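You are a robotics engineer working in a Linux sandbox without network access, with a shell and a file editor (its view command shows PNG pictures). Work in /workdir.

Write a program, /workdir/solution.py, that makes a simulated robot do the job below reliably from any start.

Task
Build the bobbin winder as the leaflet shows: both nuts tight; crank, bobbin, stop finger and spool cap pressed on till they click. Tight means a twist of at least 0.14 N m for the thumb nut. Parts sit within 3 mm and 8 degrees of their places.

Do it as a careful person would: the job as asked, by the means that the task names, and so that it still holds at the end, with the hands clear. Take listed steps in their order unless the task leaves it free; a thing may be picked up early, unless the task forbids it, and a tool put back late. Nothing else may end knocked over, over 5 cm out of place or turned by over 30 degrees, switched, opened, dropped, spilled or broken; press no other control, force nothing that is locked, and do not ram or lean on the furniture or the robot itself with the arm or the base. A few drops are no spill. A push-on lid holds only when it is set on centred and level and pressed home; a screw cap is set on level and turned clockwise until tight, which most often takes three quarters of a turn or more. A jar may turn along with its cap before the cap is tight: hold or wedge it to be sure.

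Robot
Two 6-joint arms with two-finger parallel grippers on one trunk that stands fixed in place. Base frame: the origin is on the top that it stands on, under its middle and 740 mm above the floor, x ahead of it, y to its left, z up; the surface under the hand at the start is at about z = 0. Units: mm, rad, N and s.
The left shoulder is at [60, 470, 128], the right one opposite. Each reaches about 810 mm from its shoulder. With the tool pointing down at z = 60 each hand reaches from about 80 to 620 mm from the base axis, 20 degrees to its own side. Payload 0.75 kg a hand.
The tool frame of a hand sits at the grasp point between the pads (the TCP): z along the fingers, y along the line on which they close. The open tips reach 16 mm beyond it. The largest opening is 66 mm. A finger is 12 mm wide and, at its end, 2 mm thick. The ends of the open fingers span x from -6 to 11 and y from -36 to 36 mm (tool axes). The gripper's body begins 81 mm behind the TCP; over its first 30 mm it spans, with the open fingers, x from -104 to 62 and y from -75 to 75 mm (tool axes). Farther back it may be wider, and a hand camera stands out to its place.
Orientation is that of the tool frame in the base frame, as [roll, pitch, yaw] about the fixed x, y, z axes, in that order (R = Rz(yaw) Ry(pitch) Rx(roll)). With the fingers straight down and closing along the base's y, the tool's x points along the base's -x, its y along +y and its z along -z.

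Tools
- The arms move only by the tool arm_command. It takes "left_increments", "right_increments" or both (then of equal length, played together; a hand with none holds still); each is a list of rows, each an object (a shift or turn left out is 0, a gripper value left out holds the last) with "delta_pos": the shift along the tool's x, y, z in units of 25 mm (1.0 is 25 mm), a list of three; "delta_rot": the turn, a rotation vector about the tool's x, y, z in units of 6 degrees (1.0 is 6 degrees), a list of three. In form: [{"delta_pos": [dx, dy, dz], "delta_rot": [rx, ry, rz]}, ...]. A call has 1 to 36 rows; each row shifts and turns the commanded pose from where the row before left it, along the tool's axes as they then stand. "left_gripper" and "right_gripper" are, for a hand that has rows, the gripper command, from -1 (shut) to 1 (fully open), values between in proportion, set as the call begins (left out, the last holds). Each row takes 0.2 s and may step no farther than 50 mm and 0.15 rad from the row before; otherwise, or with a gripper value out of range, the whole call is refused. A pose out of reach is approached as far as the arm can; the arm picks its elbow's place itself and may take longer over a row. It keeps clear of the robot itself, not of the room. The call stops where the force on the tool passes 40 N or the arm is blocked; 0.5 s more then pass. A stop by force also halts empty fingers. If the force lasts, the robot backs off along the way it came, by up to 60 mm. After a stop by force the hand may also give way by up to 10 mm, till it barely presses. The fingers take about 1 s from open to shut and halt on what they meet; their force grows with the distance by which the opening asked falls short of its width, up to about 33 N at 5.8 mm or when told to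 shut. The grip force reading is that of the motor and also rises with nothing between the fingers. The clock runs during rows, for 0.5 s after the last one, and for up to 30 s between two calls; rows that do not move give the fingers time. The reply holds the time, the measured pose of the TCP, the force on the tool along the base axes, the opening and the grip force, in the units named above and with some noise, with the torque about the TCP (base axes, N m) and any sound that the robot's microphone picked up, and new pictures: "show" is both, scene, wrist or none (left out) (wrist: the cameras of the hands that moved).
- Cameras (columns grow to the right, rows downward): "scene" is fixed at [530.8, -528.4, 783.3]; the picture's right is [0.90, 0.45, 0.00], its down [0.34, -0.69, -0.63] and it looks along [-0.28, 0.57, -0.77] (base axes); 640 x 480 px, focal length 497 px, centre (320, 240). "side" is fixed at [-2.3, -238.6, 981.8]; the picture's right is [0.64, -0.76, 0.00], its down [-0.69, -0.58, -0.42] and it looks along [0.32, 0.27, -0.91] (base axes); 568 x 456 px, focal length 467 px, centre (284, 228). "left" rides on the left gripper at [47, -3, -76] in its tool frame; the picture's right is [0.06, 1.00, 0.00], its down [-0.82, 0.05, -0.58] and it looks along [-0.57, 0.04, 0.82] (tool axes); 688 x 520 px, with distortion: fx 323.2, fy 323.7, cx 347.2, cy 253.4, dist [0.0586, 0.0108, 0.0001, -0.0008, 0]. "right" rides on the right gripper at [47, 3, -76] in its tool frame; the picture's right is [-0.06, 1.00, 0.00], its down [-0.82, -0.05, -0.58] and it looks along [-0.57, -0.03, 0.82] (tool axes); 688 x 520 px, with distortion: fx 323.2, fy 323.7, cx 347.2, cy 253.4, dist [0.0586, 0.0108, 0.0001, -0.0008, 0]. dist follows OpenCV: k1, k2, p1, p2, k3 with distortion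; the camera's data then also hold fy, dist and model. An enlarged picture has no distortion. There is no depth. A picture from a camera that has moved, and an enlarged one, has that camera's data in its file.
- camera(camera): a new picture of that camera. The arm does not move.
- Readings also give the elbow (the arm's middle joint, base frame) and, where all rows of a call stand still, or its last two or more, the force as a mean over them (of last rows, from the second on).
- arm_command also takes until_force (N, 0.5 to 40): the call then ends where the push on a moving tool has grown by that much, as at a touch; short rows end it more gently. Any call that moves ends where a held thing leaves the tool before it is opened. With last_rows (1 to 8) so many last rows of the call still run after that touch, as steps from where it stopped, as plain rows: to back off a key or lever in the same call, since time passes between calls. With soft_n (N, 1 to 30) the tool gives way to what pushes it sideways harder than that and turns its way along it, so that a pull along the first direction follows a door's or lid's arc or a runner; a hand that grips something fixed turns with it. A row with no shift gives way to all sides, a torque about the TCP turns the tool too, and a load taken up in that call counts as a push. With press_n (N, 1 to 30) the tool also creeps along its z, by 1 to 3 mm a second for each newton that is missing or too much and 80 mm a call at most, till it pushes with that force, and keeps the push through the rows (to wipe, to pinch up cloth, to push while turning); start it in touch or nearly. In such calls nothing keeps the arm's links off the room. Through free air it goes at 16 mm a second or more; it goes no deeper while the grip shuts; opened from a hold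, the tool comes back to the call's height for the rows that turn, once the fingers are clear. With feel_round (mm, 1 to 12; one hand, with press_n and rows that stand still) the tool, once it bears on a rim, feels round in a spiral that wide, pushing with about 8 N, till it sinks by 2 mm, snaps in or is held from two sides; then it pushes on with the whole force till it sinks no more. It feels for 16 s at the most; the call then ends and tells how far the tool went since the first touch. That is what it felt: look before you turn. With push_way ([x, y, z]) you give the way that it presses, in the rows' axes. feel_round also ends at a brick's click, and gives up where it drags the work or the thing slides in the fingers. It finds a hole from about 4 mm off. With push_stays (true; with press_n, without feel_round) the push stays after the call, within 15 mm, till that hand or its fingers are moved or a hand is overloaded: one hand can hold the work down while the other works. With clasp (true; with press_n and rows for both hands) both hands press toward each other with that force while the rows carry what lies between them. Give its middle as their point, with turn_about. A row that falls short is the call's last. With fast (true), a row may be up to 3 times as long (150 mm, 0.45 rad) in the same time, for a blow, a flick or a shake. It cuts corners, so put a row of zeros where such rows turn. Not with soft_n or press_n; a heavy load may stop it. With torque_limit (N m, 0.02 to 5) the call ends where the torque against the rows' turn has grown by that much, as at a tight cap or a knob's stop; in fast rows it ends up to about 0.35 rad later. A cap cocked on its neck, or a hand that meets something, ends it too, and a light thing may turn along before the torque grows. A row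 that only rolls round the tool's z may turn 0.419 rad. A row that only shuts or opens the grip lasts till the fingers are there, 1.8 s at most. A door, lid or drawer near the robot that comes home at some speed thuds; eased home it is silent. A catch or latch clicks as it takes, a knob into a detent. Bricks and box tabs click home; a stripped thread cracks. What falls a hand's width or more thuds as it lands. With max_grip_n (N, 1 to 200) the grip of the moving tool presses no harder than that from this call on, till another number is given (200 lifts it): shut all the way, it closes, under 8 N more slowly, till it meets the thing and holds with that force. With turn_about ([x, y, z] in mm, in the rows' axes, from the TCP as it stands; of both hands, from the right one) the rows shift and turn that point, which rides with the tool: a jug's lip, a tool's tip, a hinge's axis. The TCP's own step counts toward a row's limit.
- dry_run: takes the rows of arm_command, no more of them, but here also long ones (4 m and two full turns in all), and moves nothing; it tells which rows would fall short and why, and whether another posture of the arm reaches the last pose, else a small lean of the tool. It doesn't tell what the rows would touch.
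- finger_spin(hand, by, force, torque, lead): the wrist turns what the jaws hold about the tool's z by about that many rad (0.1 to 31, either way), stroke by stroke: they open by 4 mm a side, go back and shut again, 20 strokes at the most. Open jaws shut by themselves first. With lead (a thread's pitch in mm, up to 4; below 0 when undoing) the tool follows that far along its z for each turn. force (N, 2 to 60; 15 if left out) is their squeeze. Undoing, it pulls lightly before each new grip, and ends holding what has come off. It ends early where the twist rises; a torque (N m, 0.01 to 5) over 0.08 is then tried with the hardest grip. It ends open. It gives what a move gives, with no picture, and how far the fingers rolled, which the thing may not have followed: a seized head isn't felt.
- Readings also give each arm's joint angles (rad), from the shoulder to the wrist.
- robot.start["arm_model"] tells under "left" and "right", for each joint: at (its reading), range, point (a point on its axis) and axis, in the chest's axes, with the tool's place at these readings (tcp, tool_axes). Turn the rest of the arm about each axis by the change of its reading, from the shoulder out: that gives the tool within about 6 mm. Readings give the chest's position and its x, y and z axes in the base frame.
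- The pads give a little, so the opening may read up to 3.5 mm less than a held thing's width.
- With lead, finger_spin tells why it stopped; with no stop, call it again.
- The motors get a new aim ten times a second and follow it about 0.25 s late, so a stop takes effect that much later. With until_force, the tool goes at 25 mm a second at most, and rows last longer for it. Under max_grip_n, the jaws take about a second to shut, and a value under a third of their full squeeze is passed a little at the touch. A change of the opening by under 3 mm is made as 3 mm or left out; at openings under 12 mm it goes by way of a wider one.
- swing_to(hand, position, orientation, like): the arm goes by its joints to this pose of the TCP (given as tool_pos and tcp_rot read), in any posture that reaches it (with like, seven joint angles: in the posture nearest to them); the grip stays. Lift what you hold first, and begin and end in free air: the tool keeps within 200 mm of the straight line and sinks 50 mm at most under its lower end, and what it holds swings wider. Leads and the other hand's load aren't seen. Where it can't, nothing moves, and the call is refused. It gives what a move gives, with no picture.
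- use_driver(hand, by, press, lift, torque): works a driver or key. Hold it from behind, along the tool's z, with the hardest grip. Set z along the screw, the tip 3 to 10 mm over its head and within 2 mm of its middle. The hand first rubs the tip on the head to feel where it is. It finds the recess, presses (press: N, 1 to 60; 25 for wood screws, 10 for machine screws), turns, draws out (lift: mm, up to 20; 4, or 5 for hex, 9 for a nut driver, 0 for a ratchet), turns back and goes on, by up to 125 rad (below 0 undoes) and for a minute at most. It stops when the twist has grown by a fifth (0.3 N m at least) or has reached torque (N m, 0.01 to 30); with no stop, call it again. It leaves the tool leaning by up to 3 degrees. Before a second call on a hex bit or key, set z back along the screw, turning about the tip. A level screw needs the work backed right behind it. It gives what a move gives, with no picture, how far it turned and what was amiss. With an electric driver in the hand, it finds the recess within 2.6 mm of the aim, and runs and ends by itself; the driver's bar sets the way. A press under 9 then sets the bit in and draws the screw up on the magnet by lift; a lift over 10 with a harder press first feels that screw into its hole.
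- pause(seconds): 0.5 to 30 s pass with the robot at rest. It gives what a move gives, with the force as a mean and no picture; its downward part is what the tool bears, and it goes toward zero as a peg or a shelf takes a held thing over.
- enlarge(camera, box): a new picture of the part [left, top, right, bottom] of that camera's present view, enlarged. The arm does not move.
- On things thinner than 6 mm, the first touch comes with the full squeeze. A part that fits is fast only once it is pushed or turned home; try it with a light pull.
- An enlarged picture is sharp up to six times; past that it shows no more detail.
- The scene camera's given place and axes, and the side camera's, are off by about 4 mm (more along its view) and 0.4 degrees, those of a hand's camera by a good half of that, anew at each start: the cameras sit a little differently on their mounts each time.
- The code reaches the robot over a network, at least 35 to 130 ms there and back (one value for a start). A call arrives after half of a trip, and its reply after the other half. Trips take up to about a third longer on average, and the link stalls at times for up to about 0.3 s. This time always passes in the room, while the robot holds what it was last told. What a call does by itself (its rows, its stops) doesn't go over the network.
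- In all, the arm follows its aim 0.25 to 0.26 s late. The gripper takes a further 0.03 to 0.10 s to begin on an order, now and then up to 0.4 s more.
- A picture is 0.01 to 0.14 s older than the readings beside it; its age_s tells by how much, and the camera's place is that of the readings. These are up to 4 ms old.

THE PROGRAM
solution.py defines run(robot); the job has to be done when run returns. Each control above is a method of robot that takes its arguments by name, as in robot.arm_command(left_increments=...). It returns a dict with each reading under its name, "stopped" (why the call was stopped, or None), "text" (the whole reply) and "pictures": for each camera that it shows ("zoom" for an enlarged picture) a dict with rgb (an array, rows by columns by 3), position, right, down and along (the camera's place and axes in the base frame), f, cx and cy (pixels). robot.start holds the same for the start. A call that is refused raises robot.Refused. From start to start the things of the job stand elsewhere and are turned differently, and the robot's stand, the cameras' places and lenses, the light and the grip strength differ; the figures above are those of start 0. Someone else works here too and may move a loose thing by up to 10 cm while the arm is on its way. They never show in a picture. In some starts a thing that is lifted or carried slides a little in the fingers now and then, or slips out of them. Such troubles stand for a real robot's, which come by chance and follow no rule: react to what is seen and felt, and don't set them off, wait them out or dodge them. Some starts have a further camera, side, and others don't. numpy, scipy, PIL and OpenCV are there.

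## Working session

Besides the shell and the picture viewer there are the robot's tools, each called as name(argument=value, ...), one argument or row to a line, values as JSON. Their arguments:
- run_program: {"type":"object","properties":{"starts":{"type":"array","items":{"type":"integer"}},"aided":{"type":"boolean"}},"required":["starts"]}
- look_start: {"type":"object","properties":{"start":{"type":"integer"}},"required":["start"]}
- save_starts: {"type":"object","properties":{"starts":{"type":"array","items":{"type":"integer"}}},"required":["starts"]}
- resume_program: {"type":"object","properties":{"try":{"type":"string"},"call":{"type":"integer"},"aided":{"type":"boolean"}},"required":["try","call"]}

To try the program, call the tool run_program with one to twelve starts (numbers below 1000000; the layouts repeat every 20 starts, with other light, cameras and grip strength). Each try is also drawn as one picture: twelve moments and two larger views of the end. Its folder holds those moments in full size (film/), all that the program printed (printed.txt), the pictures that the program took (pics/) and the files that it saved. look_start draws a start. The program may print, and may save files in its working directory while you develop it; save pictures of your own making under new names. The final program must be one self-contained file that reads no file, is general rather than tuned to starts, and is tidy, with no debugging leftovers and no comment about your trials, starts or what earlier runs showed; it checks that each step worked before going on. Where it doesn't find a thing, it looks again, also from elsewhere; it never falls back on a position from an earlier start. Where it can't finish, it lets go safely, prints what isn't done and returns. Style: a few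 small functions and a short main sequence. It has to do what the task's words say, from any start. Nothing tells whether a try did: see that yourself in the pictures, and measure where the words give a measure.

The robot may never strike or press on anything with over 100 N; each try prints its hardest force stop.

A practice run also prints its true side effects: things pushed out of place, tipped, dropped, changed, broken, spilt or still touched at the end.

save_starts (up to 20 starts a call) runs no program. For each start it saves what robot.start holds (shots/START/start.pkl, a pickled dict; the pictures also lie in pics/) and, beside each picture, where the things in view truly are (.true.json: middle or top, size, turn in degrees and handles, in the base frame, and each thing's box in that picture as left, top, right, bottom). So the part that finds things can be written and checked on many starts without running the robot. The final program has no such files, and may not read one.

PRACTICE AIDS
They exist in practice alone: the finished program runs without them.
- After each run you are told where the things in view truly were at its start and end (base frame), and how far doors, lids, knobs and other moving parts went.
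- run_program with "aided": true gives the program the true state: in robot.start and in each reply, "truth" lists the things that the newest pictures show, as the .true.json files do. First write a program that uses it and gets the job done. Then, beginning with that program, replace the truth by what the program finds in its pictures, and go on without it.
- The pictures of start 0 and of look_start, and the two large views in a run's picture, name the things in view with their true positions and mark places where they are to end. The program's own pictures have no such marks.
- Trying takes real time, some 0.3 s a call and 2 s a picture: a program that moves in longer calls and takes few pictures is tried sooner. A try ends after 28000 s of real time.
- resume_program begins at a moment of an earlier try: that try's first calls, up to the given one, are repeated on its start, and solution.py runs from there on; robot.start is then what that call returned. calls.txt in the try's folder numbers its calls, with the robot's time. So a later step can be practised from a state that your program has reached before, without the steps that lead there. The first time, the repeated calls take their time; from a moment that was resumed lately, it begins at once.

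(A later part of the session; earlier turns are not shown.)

run_program(
  starts=[91,85,87,82],
)

```text
start 91: the program ran to its end; ended at 803 s after 468 calls; force stops 0; side effects: none; picture: runs/048_start91/film.png
truly, at the start (base frame, mm): drive wheel middle [90.0, -244.0, 24.0], turned -91.0 degrees; idler hub middle [290.0, 375.0, 7.0], turned -45.0 degrees; rubber tyre middle [121.0, 211.0, 5.0], turned -144.0 degrees; spindle middle [200.0, 403.0, 23.0], turned -134.0 degrees; bridge plate middle [324.0, 68.0, 16.0], turned -101.0 degrees; spool pin middle [411.0, 136.0, 49.0], turned -92.0 degrees; felt pad middle [415.0, 240.0, 20.0], turned -92.0 degrees; thread spool middle [290.0, 254.0, 26.0], turned 37.0 degrees; thread guide middle [413.0, 188.0, 32.0], turned -92.0 degrees; thumb nut middle [267.0, -144.0, 7.0], turned -52.0 degrees; thumb nut middle [312.0, -329.0, 7.0], turned 73.0 degrees; crank middle [403.0, -162.0, 8.0], turned -131.0 degrees; bobbin middle [124.0, 340.0, 6.0], turned 27.0 degrees; stop finger middle [256.0, -200.0, 6.0], turned -84.0 degrees; spool cap middle [170.0, -156.0, 6.0], turned 10.0 degrees; winder base middle [220.0, 30.0, 29.0], turned -90.0 degrees
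truly, at the end (base frame, mm): drive wheel middle [90.0, -244.0, 24.0], turned -91.0 degrees; idler hub middle [243.0, 279.0, 7.0], turned 135.0 degrees; rubber tyre middle [121.0, 211.0, 5.0], turned -144.0 degrees; spindle middle [200.0, 403.0, 23.0], turned -134.0 degrees; bridge plate middle [324.0, 68.0, 16.0], turned -101.0 degrees; spool pin middle [411.0, 136.0, 49.0], turned -92.0 degrees; felt pad middle [415.0, 240.0, 20.0], turned -92.0 degrees; thread spool middle [290.0, 254.0, 26.0], turned 37.0 degrees; thread guide middle [413.0, 188.0, 32.0], turned -92.0 degrees; thumb nut middle [267.0, -144.0, 7.0], turned -52.0 degrees; thumb nut middle [312.0, -329.0, 7.0], turned 73.0 degrees; crank middle [403.0, -162.0, 8.0], turned -131.0 degrees; bobbin middle [124.0, 340.0, 6.0], turned 27.0 degrees; stop finger middle [256.0, -200.0, 6.0], turned -84.0 degrees; spool cap middle [136.0, 81.0, 6.0], turned -120.0 degrees; winder base middle [220.0, 30.0, 29.0], turned -90.0 degrees

start 85: the program ran to its end; ended at 1223 s after 720 calls; force stops 0; side effects: none; picture: runs/048_start85/film.png
truly, at the start (base frame, mm): drive wheel middle [154.0, -146.0, 24.0], turned -42.0 degrees; idler hub middle [110.0, 215.0, 7.0], turned -63.0 degrees; rubber tyre middle [366.0, 39.0, 5.0], turned -74.0 degrees; spindle middle [447.0, 327.0, 23.0], turned -20.0 degrees; bridge plate middle [451.0, -52.0, 16.0], turned -102.0 degrees; spool pin middle [246.0, 121.0, 49.0], turned -118.0 degrees; felt pad middle [295.0, 213.0, 20.0], turned -118.0 degrees; thread spool middle [252.0, 340.0, 26.0], turned -132.0 degrees; thread guide middle [270.0, 167.0, 32.0], turned -118.0 degrees; thumb nut middle [371.0, -157.0, 7.0], turned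 141.0 degrees; thumb nut middle [351.0, -269.0, 7.0], turned -50.0 degrees; crank middle [414.0, -374.0, 8.0], turned 126.0 degrees; bobbin middle [369.0, 170.0, 6.0], turned -102.0 degrees; stop finger middle [152.0, -353.0, 6.0], turned -44.0 degrees; spool cap middle [209.0, -273.0, 6.0], turned 122.0 degrees; pin rest middle [270.0, 167.0, 13.0], turned -118.0 degrees
truly, at the end (base frame, mm): drive wheel middle [154.0, -146.0, 24.0], turned -42.0 degrees; idler hub middle [109.0, 227.0, 7.0], turned -46.0 degrees; rubber tyre middle [366.0, 39.0, 5.0], turned -74.0 degrees; spindle middle [447.0, 327.0, 23.0], turned -20.0 degrees; bridge plate middle [451.0, -52.0, 16.0], turned -102.0 degrees; spool pin middle [246.0, 121.0, 49.0], turned -118.0 degrees; felt pad middle [295.0, 213.0, 20.0], turned -118.0 degrees; thread spool middle [252.0, 340.0, 26.0], turned -132.0 degrees; thread guide middle [270.0, 167.0, 32.0], turned -118.0 degrees; thumb nut middle [371.0, -157.0, 7.0], turned 141.0 degrees; thumb nut middle [351.0, -269.0, 7.0], turned -50.0 degrees; crank middle [414.0, -374.0, 8.0], turned 126.0 degrees; bobbin middle [369.0, 170.0, 6.0], turned -102.0 degrees; stop finger middle [284.0, -46.0, 56.0], turned -91.0 degrees; spool cap middle [180.0, 56.0, 6.0], turned -79.0 degrees; pin rest middle [270.0, 167.0, 13.0], turned -118.0 degrees
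Not fitted: drive wheel, idler hub, rubber tyre, spindle, bridge plate, thumb nut, thumb nut, bobbin, crank, thread guide, spool pin, felt pad, thread spool, spool cap

start 87: the program ran to its end; ended at 818 s after 474 calls; force stops 0; side effects: none; picture: runs/048_start87/film.png
truly, at the start (base frame, mm): drive wheel middle [273.0, -411.0, 24.0], turned -28.0 degrees; idler hub middle [461.0, 238.0, 7.0], turned 114.0 degrees; rubber tyre middle [205.0, 328.0, 5.0], turned -120.0 degrees; spindle middle [326.0, 246.0, 23.0], turned -100.0 degrees; bridge plate middle [383.0, 69.0, 16.0], turned -87.0 degrees; spool pin middle [394.0, 209.0, 49.0], turned -92.0 degrees; felt pad middle [398.0, 313.0, 20.0], turned -92.0 degrees; thread spool middle [463.0, 437.0, 26.0], turned -65.0 degrees; thread guide middle [396.0, 261.0, 32.0], turned -92.0 degrees; thumb nut middle [150.0, -71.0, 7.0], turned 68.0 degrees; thumb nut middle [382.0, -239.0, 7.0], turned 37.0 degrees; crank middle [216.0, -213.0, 8.0], turned -85.0 degrees; bobbin middle [259.0, 250.0, 6.0], turned -51.0 degrees; stop finger middle [98.0, -298.0, 6.0], turned 23.0 degrees; spool cap middle [402.0, -77.0, 6.0], turned -22.0 degrees; winder base middle [270.0, 30.0, 29.0], turned -90.0 degrees
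truly, at the end (base frame, mm):

start 82: the program ran to its end; ended at 861 s after 560 calls; force stops 1, the hardest at 57 N; side effects: none; picture: runs/048_start82/film.png
truly, at the start (base frame, mm): drive wheel middle [424.0, -408.0, 24.0], turned 165.0 degrees; idler hub middle [377.0, -52.0, 7.0], turned 179.0 degrees; rubber tyre middle [429.0, -37.0, 5.0], turned -53.0 degrees; spindle middle [290.0, 199.0, 23.0], turned -159.0 degrees; bridge plate middle [372.0, -198.0, 16.0], turned -64.0 degrees; spool pin middle [357.0, 37.0, 49.0], turned -89.0 degrees; felt pad middle [356.0, 141.0, 20.0], turned -89.0 degrees; thread spool middle [252.0, 136.0, 26.0], turned 23.0 degrees; thread guide middle [356.0, 89.0, 32.0], turned -89.0 degrees; thumb nut middle [199.0, -506.0, 7.0], turned 75.0 degrees; thumb nut middle [106.0, -160.0, 7.0], turned 3.0 degrees; crank middle [329.0, -433.0, 8.0], turned -150.0 degrees; bobbin middle [184.0, 230.0, 6.0], turned -6.0 degrees; stop finger middle [227.0, -334.0, 6.0], turned -83.0 degrees; spool cap middle [256.0, -420.0, 6.0], turned -151.0 degrees; pin rest middle [356.0, 89.0, 13.0], turned -89.0 degrees
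truly, at the end (base frame, mm): drive wheel middle [424.0, -408.0, 24.0], turned 165.0 degrees; idler hub middle [131.0, -220.0, 7.0], turned 176.0 degrees; rubber tyre middle [429.0, -37.0, 5.0], turned -53.0 degrees; spindle middle [290.0, 199.0, 23.0], turned -159.0 degrees; bridge plate middle [372.0, -198.0, 16.0], turned -64.0 degrees; spool pin middle [357.0, 37.0, 49.0], turned -89.0 degrees; felt pad middle [356.0, 141.0, 20.0], turned -89.0 degrees; thread spool middle [252.0, 136.0, 26.0], turned 23.0 degrees; thread guide middle [356.0, 89.0, 32.0], turned -89.0 degrees; thumb nut middle [199.0, -506.0, 7.0], turned 75.0 degrees; thumb nut middle [106.0, -160.0, 7.0], turned 3.0 degrees; crank middle [329.0, -433.0, 8.0], turned -150.0 degrees; bobbin middle [184.0, 230.0, 6.0], turned -6.0 degrees; stop finger middle [234.0, -96.0, 56.0], turned -91.0 degrees; spool cap middle [273.0, -298.0, 11.0], turned 140.0 degrees; bridge rest middle [372.0, -197.0, 6.0], turned -64.0 degrees
Not fitted: drive wheel, idler hub, rubber tyre, spindle, bridge plate, thumb nut, thumb nut, bobbin, crank, thread guide, spool pin, felt pad, thread spool, spool cap
```

```bash
cd /workdir; for s in 91 85 87 82; do echo == $s; sed -n '/CHECKPOINT found/,$p' runs/048_start$s/log.txt | grep -v "dry \|press z\|  base " | sed 's/ score / s/; s/ share / /; s/pinch.*//' | cut -c1-130; done
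```

```text
== 91
CHECKPOINT found 90 clock 192.2 19:19:46 cpu 83
  seen 96 [-1.08 -0.9  -0.14  0.14  1.01  0.  ] s0.90 0.87
  grasp [ 0.33 -0.19  0.25  0.09  0.21 -0.4 ] width 20.7
  held 107 [-0.09 -0.03  0.7  -0.14 -0.04 -0.  ] tilt 89.9 0.88 0.88 
  set down [ 0.64 -0.1  -4.14 -0.39  0.99  0.71] [-3.7  0.5 12.1]
  found idler hub 0.45 [260.35 304.14  12.43] tilt 109
CAPSIZED idler hub 1.906600019118375
PLAN idler hub left 123 [240.   280.     4.69] yaw 40 360 lean 62
  seen 128 [-1.74 -1.92 -0.41 -1.49  2.14  0.62] s0.52 0.54
  grasp [ 0.59 -0.87  1.65 -0.32  0.16  0.43] width 20.2
  held 142 [-1.23  0.14  0.63 -1.04  0.14 -0.  ] tilt 19.5 0.62 0.58 
  set down [-0.77 -0.22 -4.28  0.93 -0.04 -0.85] [-4.7  2.5 11.1]
  found idler hub 0.94 [240.49 280.83  -2.13] tilt 0
RIGHTED idler hub 0.0073344832178450815
  seen 164 [-0.02  0.58  2.68  0.03 -0.02  0.  ] s0.84 0.80
  grasp [-1.98 -0.29  1.09 -0.36 -0.53  0.1 ] width 17.8
  held 175 [-0.23 -0.02 -0.29  0.15  0.06 -0.  ] tilt 89.9 0.86 0.86 
  set down [-1.52  0.09  0.18  0.21  0.08 -0.04] [ -2.5 -10.4   8. ]
  found spool cap 0.94 [142.07  -1.68   8.87] tilt 180
CAPSIZED spool cap 3.1384337891797465
PLAN spool cap right 189 [120.    60.    14.73] yaw 195 15 lean 137
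  seen 196 [ 0.41 -1.2   0.08  0.1   0.41  0.  ] s0.76 0.80
  grasp [-1.57 -0.52  0.65  0.14  0.4  -0.09] width 30.4
  held 208 [ 0.08  0.03 -0.36 -0.06 -0.15  0.01] tilt 123.6 0.81 0.81 
  set down [-0.58 -0.18  0.17  0.08  0.38 -0.12] [ -2.9 -15.3   6.2]
PLAN spool cap right 216 [ 140.   -140.     14.73] yaw 15 195 lean 109
  seen 221 [ 0.48  0.77 -1.11  0.57 -0.15  2.78] s0.75 0.71
TROUBLE the fingers did not get to the spool cap
PLAN spool cap right 233 [  80.   -100.     14.68] yaw 17 227 lean 109
  seen 238 [ 9.55  2.99  8.49  1.78 -3.42 10.1 ] s0.61 0.54
  grasp [ 0.29 -1.    2.    0.11 -0.04 -0.44] width 28.6
TROUBLE the fingers missed the spool cap
  found spool cap 0.74 [118.93  54.38   8.15] tilt 180
  found spool cap 0.74 [119.3   54.43   8.02] tilt 180
PLAN spool cap right 259 [120.    60.    14.74] yaw 105 315 lean 137
  seen 266 [ 0.82 -0.36  0.49  0.42  0.21  0.  ] s0.83 0.81
  grasp [-0.89 -0.21 -1.25 -0.23  0.67  0.3 ] width 30.6
  held 280 [-0.36 -0.05  0.01  0.15 -0.33  0.01] tilt 124.0 0.82 0.82 
  set down [-1.52  2.17  0.66  0.24  0.05  0.14] [ -1.5 -10.5   3.9]
  found spool cap 0.83 [97.42 72.68  8.49] tilt 180
PLAN spool cap right 295 [120.    60.    14.79] yaw 150 300 lean 137
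  seen 302 [ 1.28 -1.25  0.22  0.41  0.44 -0.  ] s0.83 0.81
  grasp [-0.39  0.6   1.02  0.44 -0.15  0.17] width 30.1
  held 312 [-0.37  0.01 -0.2   0.08 -0.26  0.  ] tilt 123.4 0.82 0.82 
  set down [ 0.51 -0.    0.47  0.23  0.32  0.06] [-2.1 -6.2  5.7]
  found spool cap 0.83 [106.1   82.39   8.23] tilt 180
PLAN spool cap right 327 [120.    60.    14.75] yaw 105 315 lean 137
  seen 334 [ 0.95 -0.91  0.34  0.49  0.29  0.  ] s0.83 0.81
  grasp [-0.87  0.83  0.37  0.27  0.03 -0.1 ] width 29.9
  held 346 [-1.3   0.01 -0.1  -0.04 -0.56  0.  ] tilt 123.6 0.82 0.81 
  set down [-1.29  0.31  0.32  0.02 -0.03 -0.24] [-0.7 -7.   7.5]
  found spool cap 0.82 [102.4   72.92   8.36] tilt 180
PLAN spool cap right 360 [120.    60.    14.75] yaw 105 315 lean 137
  seen 367 [ 0.81 -0.44  0.43  0.46  0.3   0.  ] s0.85 0.82
  grasp [-1.29  1.14 -0.45  0.31 -0.04  0.04] width 29.9
  held 378 [-1.35  0.    0.08  0.2  -0.5   0.  ] tilt 123.7 0.82 0.81 
  set down [-0.8  -0.75  0.45 -0.07 -0.08 -0.29] [ 0.2 -2.9  8.7]
  found spool cap 0.74 [106.49  72.19   8.1 ] tilt 180
  found spool cap 0.74 [106.73  72.09   8.03] tilt 180
PLAN spool cap right 397 [120.    60.    14.79] yaw 135 135 lean 137
  seen 404 [ 1.12 -0.95  0.21  0.38  0.33  0.  ] s0.85 0.81
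  grasp [-0.25  1.    0.78  0.42 -0.3   0.13] width 29.9
  held 414 [-0.7   0.03 -0.07  0.07 -0.29  0.  ] tilt 123.4 0.81 0.81 
  set down [-0.19  0.41  0.37  0.27 -0.14 -0.07] [ 0.6 -6.9  8.5]
  found spool cap 0.74 [130.91  50.58   8.36] tilt 180
  found spool cap 0.74 [130.67  50.95   7.74] tilt 180
PLAN spool cap left 432 [120.    80.    14.73] yaw 135 15 lean 137
  seen 438 [-0.03 -2.15 -1.57 -0.23 -0.72 -0.  ] s0.94 0.74
  grasp [-0.31 -0.91  0.61 -0.29  0.32  0.07] width 29.9
  held 451 [-0.27  0.26 -0.09  0.01  3.24  0.01] tilt 127.1 0.78 0.80 
  set down [-0.67 -1.2  -0.28 -0.44 -0.21 -0.1 ] [0.8 3.3 7.1]
PLAN spool cap left 460 [ 80.   160.    14.73] yaw 15 315 lean 90
  seen 465 [ 2.7   4.53  1.92  0.21 -2.74  9.49] s0.20 0.20
TROUBLE the spool cap is not where it was
CRASH Traceback (most recent call last):
  File "solution.py", line 2096, in run
    try: _run(robot)
         ~~~~^^^^^^^
  File "solution.py", line 1979, in run
    attempt(build, bench)
    ~~~~~~~^^^^^^^^^^^^^^
  File "solution.py", line 1969, in attempt
    step(bench, *arguments)
    ~~~~^^^^^^^^^^^^^^^^^^^
  File "solution.py", line 2087, in build
    else: right(bench,part)
          ~~~~~^^^^^^^^^^^^
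  File "solution.py", line 2077, in right
    part.lose(part.T[:3,3]); find(bench,part); log('RIGHTED',part.name,tilt_of(part.T))
              ~~~~~~^^^^^^
TypeError: 'NoneType' object is not subscriptable

== 85
CHECKPOINT found 79 clock 153.7 19:19:00 cpu 63
  seen 86 [ 0.7  -0.61  2.27 -0.14 -0.06 -0.  ] s0.75 0.66
HARNESS the fingers did not get to the idler hub
  found idler hub 0.96 [102.61 217.55  -2.63] tilt 1
  seen 109 [ 0.91  0.35  2.85 -0.16 -0.32  0.  ] s0.75 0.64
  grasp [-1.84 -1.01 -3.27  0.14  0.16  0.17] width 17.6
HARNESS the fingers missed the idler hub
  found idler hub 0.95 [101.62 228.48  -2.67] tilt 0
  seen 134 [ 0.82  0.5   2.67 -0.12 -0.32 -0.  ] s0.75 0.66
  grasp [ 0.83 -0.3  -4.77 -0.12  0.28 -0.24] width 27.0
HARNESS the fingers missed the idler hub
  found idler hub 0.96 [103.19 228.99  -2.86] tilt 1
CAPSIZED idler hub 0.010355555222190279
  found idler hub 0.96 [103.   228.91  -2.63] tilt 1
RIGHTED idler hub 0.009447630802801666
  seen 161 [-0.28  0.75  0.91  0.02 -0.02 -0.  ] s0.86 0.85
  grasp [-0.62  0.42 -0.13 -0.08  0.    0.38] width 18.0
  held 173 [ 0.27 -0.07 -0.12 -0.01 -0.08 -0.  ] tilt 90.1 0.88 0.88 
  set down [ 0.07  0.82  0.69  0.38 -0.3  -0.27] [-0.8 -4.7  7.5]
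  found spool cap 0.92 [194.84   8.85   8.5 ] tilt 180
CAPSIZED spool cap 3.1376516762068785
PLAN spool cap right 188 [180.    40.    14.73] yaw 330 60 lean 137
  seen 195 [ 0.37  0.36 -0.03 -0.24 -0.03  0.  ] s0.88 0.87
  grasp [ 1.18 -1.09 -2.02 -0.17 -0.26 -0.02] width 30.8
  held 206 [-0.17 -0.04 -0.38  0.13 -0.16 -0.  ] tilt 123.3 0.84 0.85 
  set down [ 1.22  1.14  1.14  0.44  0.05 -0.  ] [ -3.9 -16.6   3.7]
PLAN spool cap left 214 [180.    60.     8.47] yaw 240 60 lean 76
  seen 221 [-5.31 -9.85  4.62  2.43 -1.39 -0.03] s0.19 0.35
TROUBLE the spool cap is not where it was
  found spool cap 0.75 [176.13  20.58   8.05] tilt 180
PLAN spool cap right 229 [180.    40.    14.72] yaw 150 90 lean 137
  seen 236 [ 0.78  0.82 -1.12 -0.16 -0.09 -0.  ] s0.93 0.71
  grasp [-1.25  0.45  2.72  0.45  0.23 -0.43] width 30.4
  held 250 [ 0.49  0.   -0.09 -0.07 -1.07 -0.  ] tilt 122.2 0.81 0.81 
  set down [-0.07 -1.43  0.12 -0.14 -0.45  0.35] [ -2.1 -11.    4.4]
PLAN spool cap right 259 [100.   -20.    14.72] yaw 90 30 lean 109
  seen 264 [ 5.63 10.44  2.29 -0.09 -0.44 -7.74] s0.32 0.55
TROUBLE the spool cap is not where it was
  found spool cap 0.75 [175.55  59.2    7.84] tilt 180
PLAN spool cap right 273 [180.    60.    14.68] yaw 165 135 lean 137
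  seen 280 [ 0.38  0.45 -0.93 -0.06 -0.15 -0.  ] s0.92 0.73
   SHORT 281 ["right hand out of reach, approached as far as the arm can: row 3 (row 3: the arm would meet the robot's body; short
   SHORT 283 ["right hand out of reach, approached as far as the arm can: row 4 (row 4: the arm would meet the robot's body; short
   SHORT 289 ["right hand out of reach, approached as far as the arm can: row 1 (row 1: the arm would meet the robot's body; short
TROUBLE the fingers did not get to the spool cap
  found spool cap 0.66 [175.3   58.68   8.14] tilt 180
  found spool cap 0.64 [175.81  58.71   8.1 ] tilt 180
PLAN spool cap right 303 [180.    60.    14.69] yaw 165 75 lean 137
  seen 310 [-0.07  0.96 -1.08 -0.09 -0.17  0.  ] s0.93 0.73
   SHORT 311 ["right hand out of reach, approached as far as the arm can: row 2 (row 2: the arm would meet the robot's body; short
   SHORT 313 ["right hand out of reach, approached as far as the arm can: row 5 (row 5: the arm would meet the robot's body; short
   SHORT 317 ["right hand out of reach, approached as far as the arm can: row 1 (row 1: the arm would meet the robot's body; short
TROUBLE the fingers did not get to the spool cap
  found spool cap 0.64 [175.48  58.75   7.9 ] tilt 180
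  found spool cap 0.54 [175.46  58.71   7.89] tilt 180
PLAN spool cap right 331 [180.    60.    14.69] yaw 165 105 lean 137
  seen 338 [ 0.59  1.04 -1.21 -0.1  -0.15  0.  ] s0.94 0.74
   SHORT 339 ["right hand out of reach, approached as far as the arm can: row 4 (row 4: the arm would meet the robot's body; short
   SHORT 341 ["right hand out of reach, approached as far as the arm can: row 2 (row 2: the arm would meet the robot's body; short
   SHORT 349 ["right hand out of reach, approached as far as the arm can: row 1 (row 1: the arm would meet the robot's body; short
TROUBLE the fingers did not get to the spool cap
  found spool cap 0.45 [175.59  58.8    8.16] tilt 180
  found spool cap 0.45 [175.59  58.74   8.25] tilt 180
PLAN spool cap right 363 [180.    60.    14.69] yaw 165 15 lean 137
  seen 370 [ 0.36  0.82 -0.9  -0.11 -0.1  -0.  ] s0.94 0.73
   SHORT 372 ["right hand out of reach, approached as far as the arm can: row 1 (row 1: the arm would meet the robot's body; short
TROUBLE the fingers did not get to the spool cap
  found spool cap 0.43 [176.31  59.1    9.59] tilt 180
  found spool cap 0.43 [176.    57.85   9.92] tilt 180
PLAN spool cap right 404 [180.    60.    14.71] yaw 345 15 lean 137
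  seen 411 [ 0.65  0.58  0.09 -0.06 -0.13 -0.  ] s0.89 0.86
TROUBLE the fingers did not get to the spool cap
  found pin rest 0.67 [266.72 169.59  -1.86] tilt 0
FAILED Failure('the spool cap was not found')
CAPSIZED stop finger 0.0020882835195091547
PLAN stop finger right 627 seated yaw 47 0 lean -0
  seen 632 [-0.81  1.41  0.95 -0.05 -0.05 -0.42] s0.75 0.78
  grasp [ 0.01 -0.09  0.22  0.17  0.07  0.17] width 12.8
  held 643 [ 0.29 -0.06 -0.32 -0.04  0.02  1.14] tilt 0.8 0.85 0.86 
   engage True 660 [-0.6  -0.28 -3.12  0.06  0.29  0.18] F [-2.4 -5.3  5.3] w 12.8
   down lead 8.0 661 [-0.37  0.18 -3.31  0.12 -0.11  0.22] F [ 1.4  2.9 19.3] w 12.8
  inspect 669 [-0.28  0.44  2.07  3.41 -2.39  4.4 ] s0.85 0.80
   turned back 675 4.396541561586899 13.0 0.02
  inspect 682 [-0.26  0.46  2.33  3.42 -2.51  8.  ] s0.82 0.82
   turned back 689 8.000390118284432 13.0 0.02
  inspect 696 [-0.41  0.15  2.34  1.28 -1.3  -0.64] s0.85 0.81
   call 708 arm_command | clock: 1205.1 / right joints allow a turn about the tool's z of: [1.745, -4.363] / heard: snap
  inspect 715 [-0.33 -0.02  1.02 -0.01 -0.1  -1.24] s0.88 0.80
RECOVERED
END 1222.9
== 87
CHECKPOINT found 89 clock 190.8 19:19:59 cpu 92
  seen 94 [-0.64 -1.07 -0.25 -0.93  0.27 -0.  ] s0.79 0.80
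  grasp [-0.93 -1.24 -0.05 -0.22 -0.14 -0.3 ] width 20.6
  held 107 [ 0.24  0.03  0.39  0.    0.31 -0.  ] tilt 89.6 0.85 0.86 
  set down [-0.59  2.17 -0.66  1.38  0.23  0.61] [-5.9  5.7  9.4]
  found idler hub 0.52 [338.13 199.88  13.22] tilt 109
  seen 127 [ 0.83 -1.72 -1.14  0.28  0.43 -0.96] s0.69 0.74
  grasp [-0.4  -1.13 -0.77  0.68  0.68  0.13] width 27.3
   call 139 arm_command | clock: 272.7 / left joints allow a turn about the tool's z of: [2.443, -3.491] / stopped in row 1 (left 
HARNESS stopped in row 1 (left hand): the held thing left the tool; the commanded pose is now the measured one
  found idler hub 0.95 [337.03 176.54   8.2 ] tilt 180
CAPSIZED idler hub 3.1363611041805024
PLAN idler hub right 147 [180.    60.    14.46] yaw 60 300 lean 137
  seen 154 [ 1.11  1.61 -1.56 -0.41  1.24 -0.  ] s0.65 0.68
  grasp [-1.94 -1.19 -4.44 -0.39 -0.09  0.06] width 27.5
  held 165 [-0.37 -0.09 -0.45  0.48 -0.15 -0.  ] tilt 109.6 0.71 0.62 
  set down [-1.73  1.04 -1.65 -0.01 -0.05  0.15] [-2.5 -8.9  6.3]
PLAN idler hub left 174 [180.    60.    14.46] yaw 120 240 lean 90
  seen 182 [-1.43  1.17 -2.14 -3.79 -2.35 -0.41] s0.52 0.55
  grasp [-2.52 -1.69 -0.09 -0.32  0.13 -0.22] width 20.6
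  held 194 [ 1.2   0.12  0.92  0.01 -0.74 -0.  ] tilt 108.3 0.52 0.50 
  set down [-1.29  0.1  -3.05  0.09 -0.05 -0.14] [-2.3  5.1  5.9]
PLAN idler hub left 204 [180.    60.     4.63] yaw 240 60 lean 62
  seen 209 [-2.01  2.44 -7.15 -1.61  0.62  7.1 ] s0.49 0.43
  grasp [-0.15 -0.23  3.19 -0.14 -0.19 -0.45] width 20.6
  held 222 [ 1.27 -0.44 -0.52 -0.05  2.46 -0.  ] tilt 21.2 0.59 0.60 
  set down [-1.33  2.22 -3.68  1.11 -0.12 -0.13] [-0.3 -5.   6.9]
  found idler hub 0.94 [177.87  61.37  -1.85] tilt 0
RIGHTED idler hub 0.00821401883245055
  seen 246 [-1.3   2.47  0.71 -0.03  0.21  0.  ] s0.84 0.86
  grasp [-1.22  0.3  -0.42  0.21  0.26  0.41] width 17.7
  held 260 [ 0.57 -0.1   0.18  0.07  0.13 -0.  ] tilt 90.2 0.87 0.87 
  set down [-0.78  0.27  0.35  0.31 -0.11  0.33] [-2.  -7.9  5.3]
  found spool cap 0.93 [206.65  -5.26   8.56] tilt 180
CAPSIZED spool cap 3.1385598968321946
PLAN spool cap right 274 [180.    0.   14.7] yaw 345 105 lean 137
  seen 281 [ 0.6  -1.45  0.24  0.09 -0.33 -0.  ] s0.92 0.85
  grasp [-1.86  0.32 -0.53  0.06 -0.04  0.15] width 29.9
  held 291 [-0.03 -0.05 -0.15 -0.04 -0.38 -0.  ] tilt 124.5 0.85 0.85 
  set down [-0.54 -0.86  0.34 -0.25 -0.28  0.25] [ -2.  -11.7   7.1]
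PLAN spool cap right 300 [120.    0.   14.7] yaw 285 15 lean 90
  seen 305 [  4.91  -9.06  -3.4    6.75   0.75 -10.12] s0.14 0.37
TROUBLE the spool cap is not where it was
  found spool cap 0.84 [183.16 -16.85   8.06] tilt 180
PLAN spool cap right 313 [180.     0.    14.73] yaw 300 30 lean 137
  seen 318 [ 0.64 -0.15 -0.11 -0.3  -0.2  -0.  ] s0.88 0.85
  grasp [ 1.18 -1.    1.36  0.28  0.29 -0.4 ] width 30.7
  held 328 [ 0.05 -0.03 -0.75  0.06 -0.2   0.  ] tilt 123.5 0.85 0.85 
  set down [ 0.72 -0.    0.9   0.17  0.21 -0.05] [ 0.2  2.5 11.4]
PLAN spool cap right 337 [180.     0.     8.46] yaw 210 330 lean 76
  seen 343 [-9.34 -3.51  3.66  1.46 -1.72  3.02] s0.18 0.36
TROUBLE the spool cap is not where it was
  found spool cap 0.72 [159.63  -3.5    8.42] tilt 180
PLAN spool cap right 352 [160.     0.    14.75] yaw 105 15 lean 137
  seen 357 [-0.05  1.75  0.59  0.33  0.51  0.  ] s0.84 0.83
  grasp [-1.41  0.64  0.62  0.23  0.83  0.46] width 30.4
  held 374 [ 0.17 -0.09 -0.89 -0.07 -0.36  0.  ] tilt 123.5 0.84 0.84 
  set down [ 1.05 -1.01  0.48 -0.    0.07 -0.34] [ -3.6 -10.4   5.8]
PLAN spool cap right 383 [100.   -60.    14.75] yaw 15 195 lean 109
  seen 388 [ 1.09 -1.77 -5.05 -0.35 -2.16  1.38] s0.31 0.48
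TROUBLE the spool cap is not where it was
  found spool cap 0.70 [142.87  -4.4    8.46] tilt 180
PLAN spool cap right 396 [140.    20.    14.75] yaw 195 105 lean 137
  seen 401 [ 0.03  0.1   0.32 -0.27  0.54 -0.  ] s0.82 0.85
  grasp [-0.86 -0.36 -0.6  -0.16 -0.12 -0.09] width 30.4
  held 411 [ 0.62 -0.07 -0.7   0.04 -0.3  -0.  ] tilt 123.0 0.86 0.86 
  set down [-0.2  -0.52 -0.1  -0.04  0.3  -0.52] [-0.7 -0.5  9.4]
PLAN spool cap right 419 [ 140.   -140.     14.75] yaw 105 195 lean 90
  seen 424 [ 10.55 -11.45  -1.05   3.44   1.24  10.72] s0.15 0.39
TROUBLE the spool cap is not where it was
  found spool cap 0.74 [145.5    8.17   8.42] tilt 180
  found spool cap 0.74 [145.07   8.58   7.99] tilt 180
PLAN spool cap right 437 [140.    20.    14.74] yaw 195 285 lean 137
  seen 444 [ 0.17 -2.14  0.36 -0.3   0.45  0.  ] s0.82 0.83
  grasp [-0.96 -0.7  -2.37 -0.15  0.34  0.03] width 30.4
  held 457 [ 0.56 -0.06 -0.82 -0.04 -0.37  0.01] tilt 123.6 0.84 0.84 
  set down [ 0.64  1.02  0.23  0.36  0.18 -0.14] [-0.8 -2.9  6.3]
PLAN spool cap right 466 [120.    20.    14.74] yaw 105 15 lean 109
  seen 471 [ -2.71   9.53   3.08   0.56  -1.29 -12.7 ] s0.30 0.45
TROUBLE the spool cap is not where it was
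CRASH Traceback (most recent call last):
  File "solution.py", line 2096, in run
    try: _run(robot)
         ~~~~^^^^^^^
  File "solution.py", line 1979, in run
    attempt(build, bench)
    ~~~~~~~^^^^^^^^^^^^^^
  File "solution.py", line 1969, in attempt
    step(bench, *arguments)
    ~~~~^^^^^^^^^^^^^^^^^^^
  File "solution.py", line 2087, in build
    else: right(bench,part)
          ~~~~~^^^^^^^^^^^^
  File "solution.py", line 2077, in right
    part.lose(part.T[:3,3]); find(bench,part); log('RIGHTED',part.name,tilt_of(part.T))
              ~~~~~~^^^^^^
TypeError: 'NoneType' object is not subscriptable

== 82
CHECKPOINT found 87 clock 172.9 19:19:35 cpu 77
  seen 94 [ 0.31 -0.17  0.64  0.06 -0.24 -0.  ] s0.78 0.68
  grasp [-0.25  1.33 -0.07  0.41 -0.4   0.11] width 20.3
  held 104 [ 0.59  0.03 -0.25 -0.19 -0.05  0.  ] tilt 90.0 0.63 0.64 
  set down [-1.31  1.1   1.42  0.29 -0.15  0.14] [-7.2 -5.9  6.5]
  found idler hub 0.67 [321.15 -80.8   11.98] tilt 109
  seen 124 [ 0.65 -1.3  -0.31  0.44  0.65  0.05] s0.72 0.73
  grasp [-0.91  0.06  0.16 -0.03 -0.39  0.06] width 27.2
  held 134 [ 0.12 -0.18 -0.26 -0.31 -0.98 -0.  ] tilt 151.1 0.83 0.83 
  set down [ 0.41 -0.43 -2.75  0.01  0.3  -0.46] [-4.4 -5.4  6.3]
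  found idler hub 0.87 [323.62 -82.28  10.9 ] tilt 180
CAPSIZED idler hub 3.139888852642383
PLAN idler hub right 149 [320.   -80.    14.45] yaw 135 285 lean 137
  seen 154 [-0.72 -0.45 -3.18 -0.05 -0.04  0.  ] s0.85 0.85
  grasp [-0.44  0.2   0.47  0.08 -0.12  0.14] width 27.7
  held 164 [ 0.71 -0.1   0.19  0.01 -0.26 -0.01] tilt 109.0 0.87 0.87 
  set down [ 1.27 -1.32 -0.9  -0.16 -0.27  0.02] [-5.1 -6.1  6.1]
PLAN idler hub right 175 [ 140.   -220.     14.45] yaw 285 105 lean 90
  seen 180 [ 1.71  2.31 -2.53  1.74  0.14 -2.73] s0.62 0.65
  grasp [-0.74 -0.78 -0.98  0.17 -0.01  0.02] width 20.3
  held 192 [ 0.12 -0.21  0.16 -0.01  2.06  0.03] tilt 111.2 0.68 0.68 
  set down [-0.49 -0.97 -3.17 -0.35  0.45 -0.18] [0.3 0.1 8.9]
PLAN idler hub right 203 [ 140.  -220.     4.6] yaw 105 315 lean 62
  seen 208 [ 6.14 -0.4  -3.73  0.6   1.41  0.38] s0.45 0.62
  grasp [ 0.11  1.34 -0.62  0.5  -0.23  0.19] width 20.3
  held 218 [ 0.42 -0.15  0.34  0.28  2.32 -0.  ] tilt 21.3 0.75 0.75 
  set down [ 0.36 -0.73 -2.66 -0.72 -0.5   0.57] [-1.2  0.2 12.2]
  found idler hub 0.93 [ 140.84 -220.7    -2.01] tilt 1
RIGHTED idler hub 0.00950573015812345
  seen 241 [ 1.31  0.38 -0.25  0.13  0.    0.  ] s0.81 0.81
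  grasp [ 1.06 -0.25 -0.39 -0.28 -0.38 -0.06] width 18.0
  held 251 [ 0.38 -0.06  0.51  0.08  0.05  0.  ] tilt 90.4 0.87 0.87 
  set down [-1.07 -1.56 -0.23  0.11  0.27  0.54] [-2.4 -0.7 10.7]
  found spool cap 0.92 [ 332.49 -361.64    9.75] tilt 180
CAPSIZED spool cap 3.1385144601130492
PLAN spool cap right 265 [ 300.   -340.     14.75] yaw 30 240 lean 137
  seen 270 [ 11.9  -11.76  -2.7   -0.07   0.07   0.  ] s0.08 0.32
TROUBLE the spool cap is not where it was
  found spool cap 0.74 [ 344.44 -272.36    9.19] tilt 180
PLAN spool cap right 278 [ 320.   -260.     14.73] yaw 60 240 lean 137
  seen 283 [-0.64 -1.5  -2.37 -1.1   0.18 -0.  ] s0.94 0.73
  grasp [-0.09  0.94 -0.54 -0.04 -0.47  0.03] width 30.6
  held 295 [ 0.99 -0.02 -0.58 -0.18 -1.61  0.  ] tilt 122.2 0.80 0.75 
  set down [ 0.35 -0.72 -0.29 -0.23 -0.05 -0.01] [-6.  -4.9 12.6]
PLAN spool cap right 304 [ 320.   -260.     14.73] yaw 240 30 lean 90
  seen 309 [-4.35  1.85 -0.48  0.84 -1.88 12.66] s0.77 0.82
TROUBLE the fingers did not get to the spool cap
PLAN spool cap right 319 [ 320.   -240.     14.53] yaw 253 43 lean 90
  seen 324 [-2.42  6.23  2.51  3.59 -1.24  0.22] s0.44 0.49
  grasp [-1.13  0.1  -0.02 -0.02  0.02  0.16] width 0.0
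TROUBLE the fingers missed the spool cap
  found spool cap 0.78 [ 314.95 -235.99    8.68] tilt 180
PLAN spool cap right 350 [ 320.   -220.     14.76] yaw 45 75 lean 137
  seen 355 [ 0.06 -1.08 -2.44 -0.53 -0.61 -0.  ] s0.93 0.70
  grasp [-0.04  0.18  0.47  0.05  0.31 -0.34] width 30.1
  held 366 [ 0.62 -0.08 -1.21 -0.39 -0.97  0.  ] tilt 122.2 0.80 0.80 
  set down [-0.95  0.54 -0.24 -0.22  0.01  0.1 ] [-3.4 -3.7 12.5]
PLAN spool cap right 376 [ 320.   -340.     14.76] yaw 75 345 lean 90
  seen 381 [-0.7   0.56 -0.94 -1.9  -0.57  2.02] s0.80 0.82
  grasp [-0.1   0.52 -0.86  0.55  0.09 -0.52] width 17.6
  held 391 [ 0.34 -0.01  1.45  0.05  0.15 -0.01] tilt 123.1 0.85 0.85 
  set down [-0.87  0.13 -0.23  0.45  0.34 -0.24] [-3.2 -2.1 12.2]
PLAN spool cap right 400 [ 300.   -320.     14.76] yaw 345 345 lean 90
  seen 405 [-0.21  0.28 -0.89  0.04  1.96 -4.36] s0.85 0.83
  grasp [ 0.75 -0.26 -1.18  0.14 -0.01 -0.15] width 17.6
  held 416 [ 0.81 -0.03  0.25  0.01  0.38 -0.  ] tilt 123.6 0.85 0.85 
  set down [ 0.98 -0.19 -0.67 -0.02  0.11  0.22] [-3.9 -2.2 11.6]
PLAN spool cap right 426 [ 300.   -340.     14.76] yaw 345 15 lean 90
  seen 431 [ 0.14 -0.22 -0.7   1.4   1.59 -2.2 ] s0.83 0.84
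  grasp [-0.44  0.77 -0.39  0.15 -0.16  0.16] width 0.0
TROUBLE the fingers missed the spool cap
PLAN spool cap right 441 [ 280.   -300.     14.53] yaw 163 163 lean 90
  seen 446 [-13.64 -10.79   0.21   0.69   4.92  10.27] s0.12 0.39
TROUBLE the spool cap is not where it was
  found spool cap 0.76 [ 266.43 -337.47    9.14] tilt 180
PLAN spool cap right 455 [ 280.   -300.     14.79] yaw 315 45 lean 137
  seen 460 [ 1.19 -0.27 -2.32  0.07  0.29  0.  ] s0.94 0.78
  grasp [-0.56  0.04 -0.3   0.31  0.67 -0.04] width 30.4
  held 472 [ 0.76 -0.08 -1.86 -0.08 -0.19  0.  ] tilt 122.8 0.79 0.75 
  set down [-0.98  1.26  0.11  0.21  0.08 -0.03] [-5.4 -4.6 13.7]
  found spool cap 0.77 [ 282.74 -301.81   14.7 ] tilt 124
RIGHTED spool cap 2.1586773141897337
  seen 492 [-7.34 -4.51  0.61 -0.03  0.01 -6.63] s0.80 0.86
   call 494 arm_command | clock: 764.5 / right joints allow a turn about the tool's z of: [0.175, -0.175] / stops so far: 1, the h
HARNESS stopped in row 3 (right hand): the force on the tool passed its limit at 57 N (the readings are from after the stop) (hand
  found stop finger 0.84 [ 241.24 -335.01   -0.47] tilt 0
CAPSIZED stop finger 0.0005565096995136353
PLAN stop finger right 507 seated yaw 181 180 lean -0
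  seen 512 [-1.21 -0.57  1.06 -0.3   0.16 -0.04] s0.80 0.85
  grasp [-0.25  0.43 -0.72  0.05 -0.21 -0.  ] width 12.8
  held 522 [ 0.15 -0.07  0.06  0.22  0.18 -0.85] tilt 0.7 0.86 0.86 
   engage True 529 [-0.07 -0.36 -5.29 -0.44 -0.06  0.58] F [-2.4 -5.9  1.2] w 12.8
   down lead 8.0 530 [ 0.3   0.16 -7.1   0.04  0.42 -0.63] F [ 2.4  1.1 16. ] w 12.8
  inspect 538 [-0.06  0.23  1.16  2.78 -2.64  1.11] s0.80 0.85
   call 548 arm_command | clock: 840.1 / right joints allow a turn about the tool's z of: [5.061, -1.047] / heard: snap / stops so
  inspect 555 [ 0.15 -0.03  0.13  0.27  0.46 -1.3 ] s0.85 0.87
RECOVERED
END 860.7
```

```bash
cd /workdir; ls; ls src dev; wc -l src/*; cat dev/resume.txt; ls runs | tail -20
```

```text
dev
pics
runs
shots
solution.py
src
start0
dev:
__pycache__
an1.py
an2.py
an3.py
basefit.py
build.py
calan.py
calan2.py
calan3.py
calan4.py
calan5.py
calan6.py
cover.py
ed.py
eng.py
fake.py
fingfit.py
guard.py
hooks.py
kin.py
layouts.pkl
layouts.py
lib.py
lost.txt
m_collect.py
m_drop.py
m_find.py
m_flip.py
m_j.py
m_lost.py
m_none.py
m_nut.py
m_nut2.py
m_one.py
m_probe.py
m_side.py
m_slip.py
m_two.py
mini.py
mont.py
ortho.py
partfit.py
partfit2.py
pics.py
resume.txt
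ringfit.py
sag.py
sag2.py
sag3.py
sag4.py
seg.py
smoke.py
stats.py
stitch.py
surv.py
surv2.py
t_feat.py
t_find.py
t_flip.py
t_leaf.py
t_lost.py
t_match.py
t_plan.py
t_press.py
t_show.py
t_stat.py
t_swing.py
truth20.pkl

src:
00_head.py
10_geom.py
20_shapes.py
30_view.py
40_parts.py
50_arm.py
55_bench.py
60_calib.py
70_plan.py
75_find.py
80_work.py
   11 src/00_head.py
   64 src/10_geom.py
  126 src/20_shapes.py
  154 src/30_view.py
  151 src/40_parts.py
  320 src/50_arm.py
   98 src/55_bench.py
  128 src/60_calib.py
  181 src/70_plan.py
  244 src/75_find.py
  507 src/80_work.py
 1984 total
045_start87
046_start80
046_start85
046_start87
047_start78
047_start79
047_start88
047_start89
047_start90
047_start91
047_start92
047_start93
047_start94
047_start95
047_start96
047_start97
048_start82
048_start85
048_start87
048_start91
```

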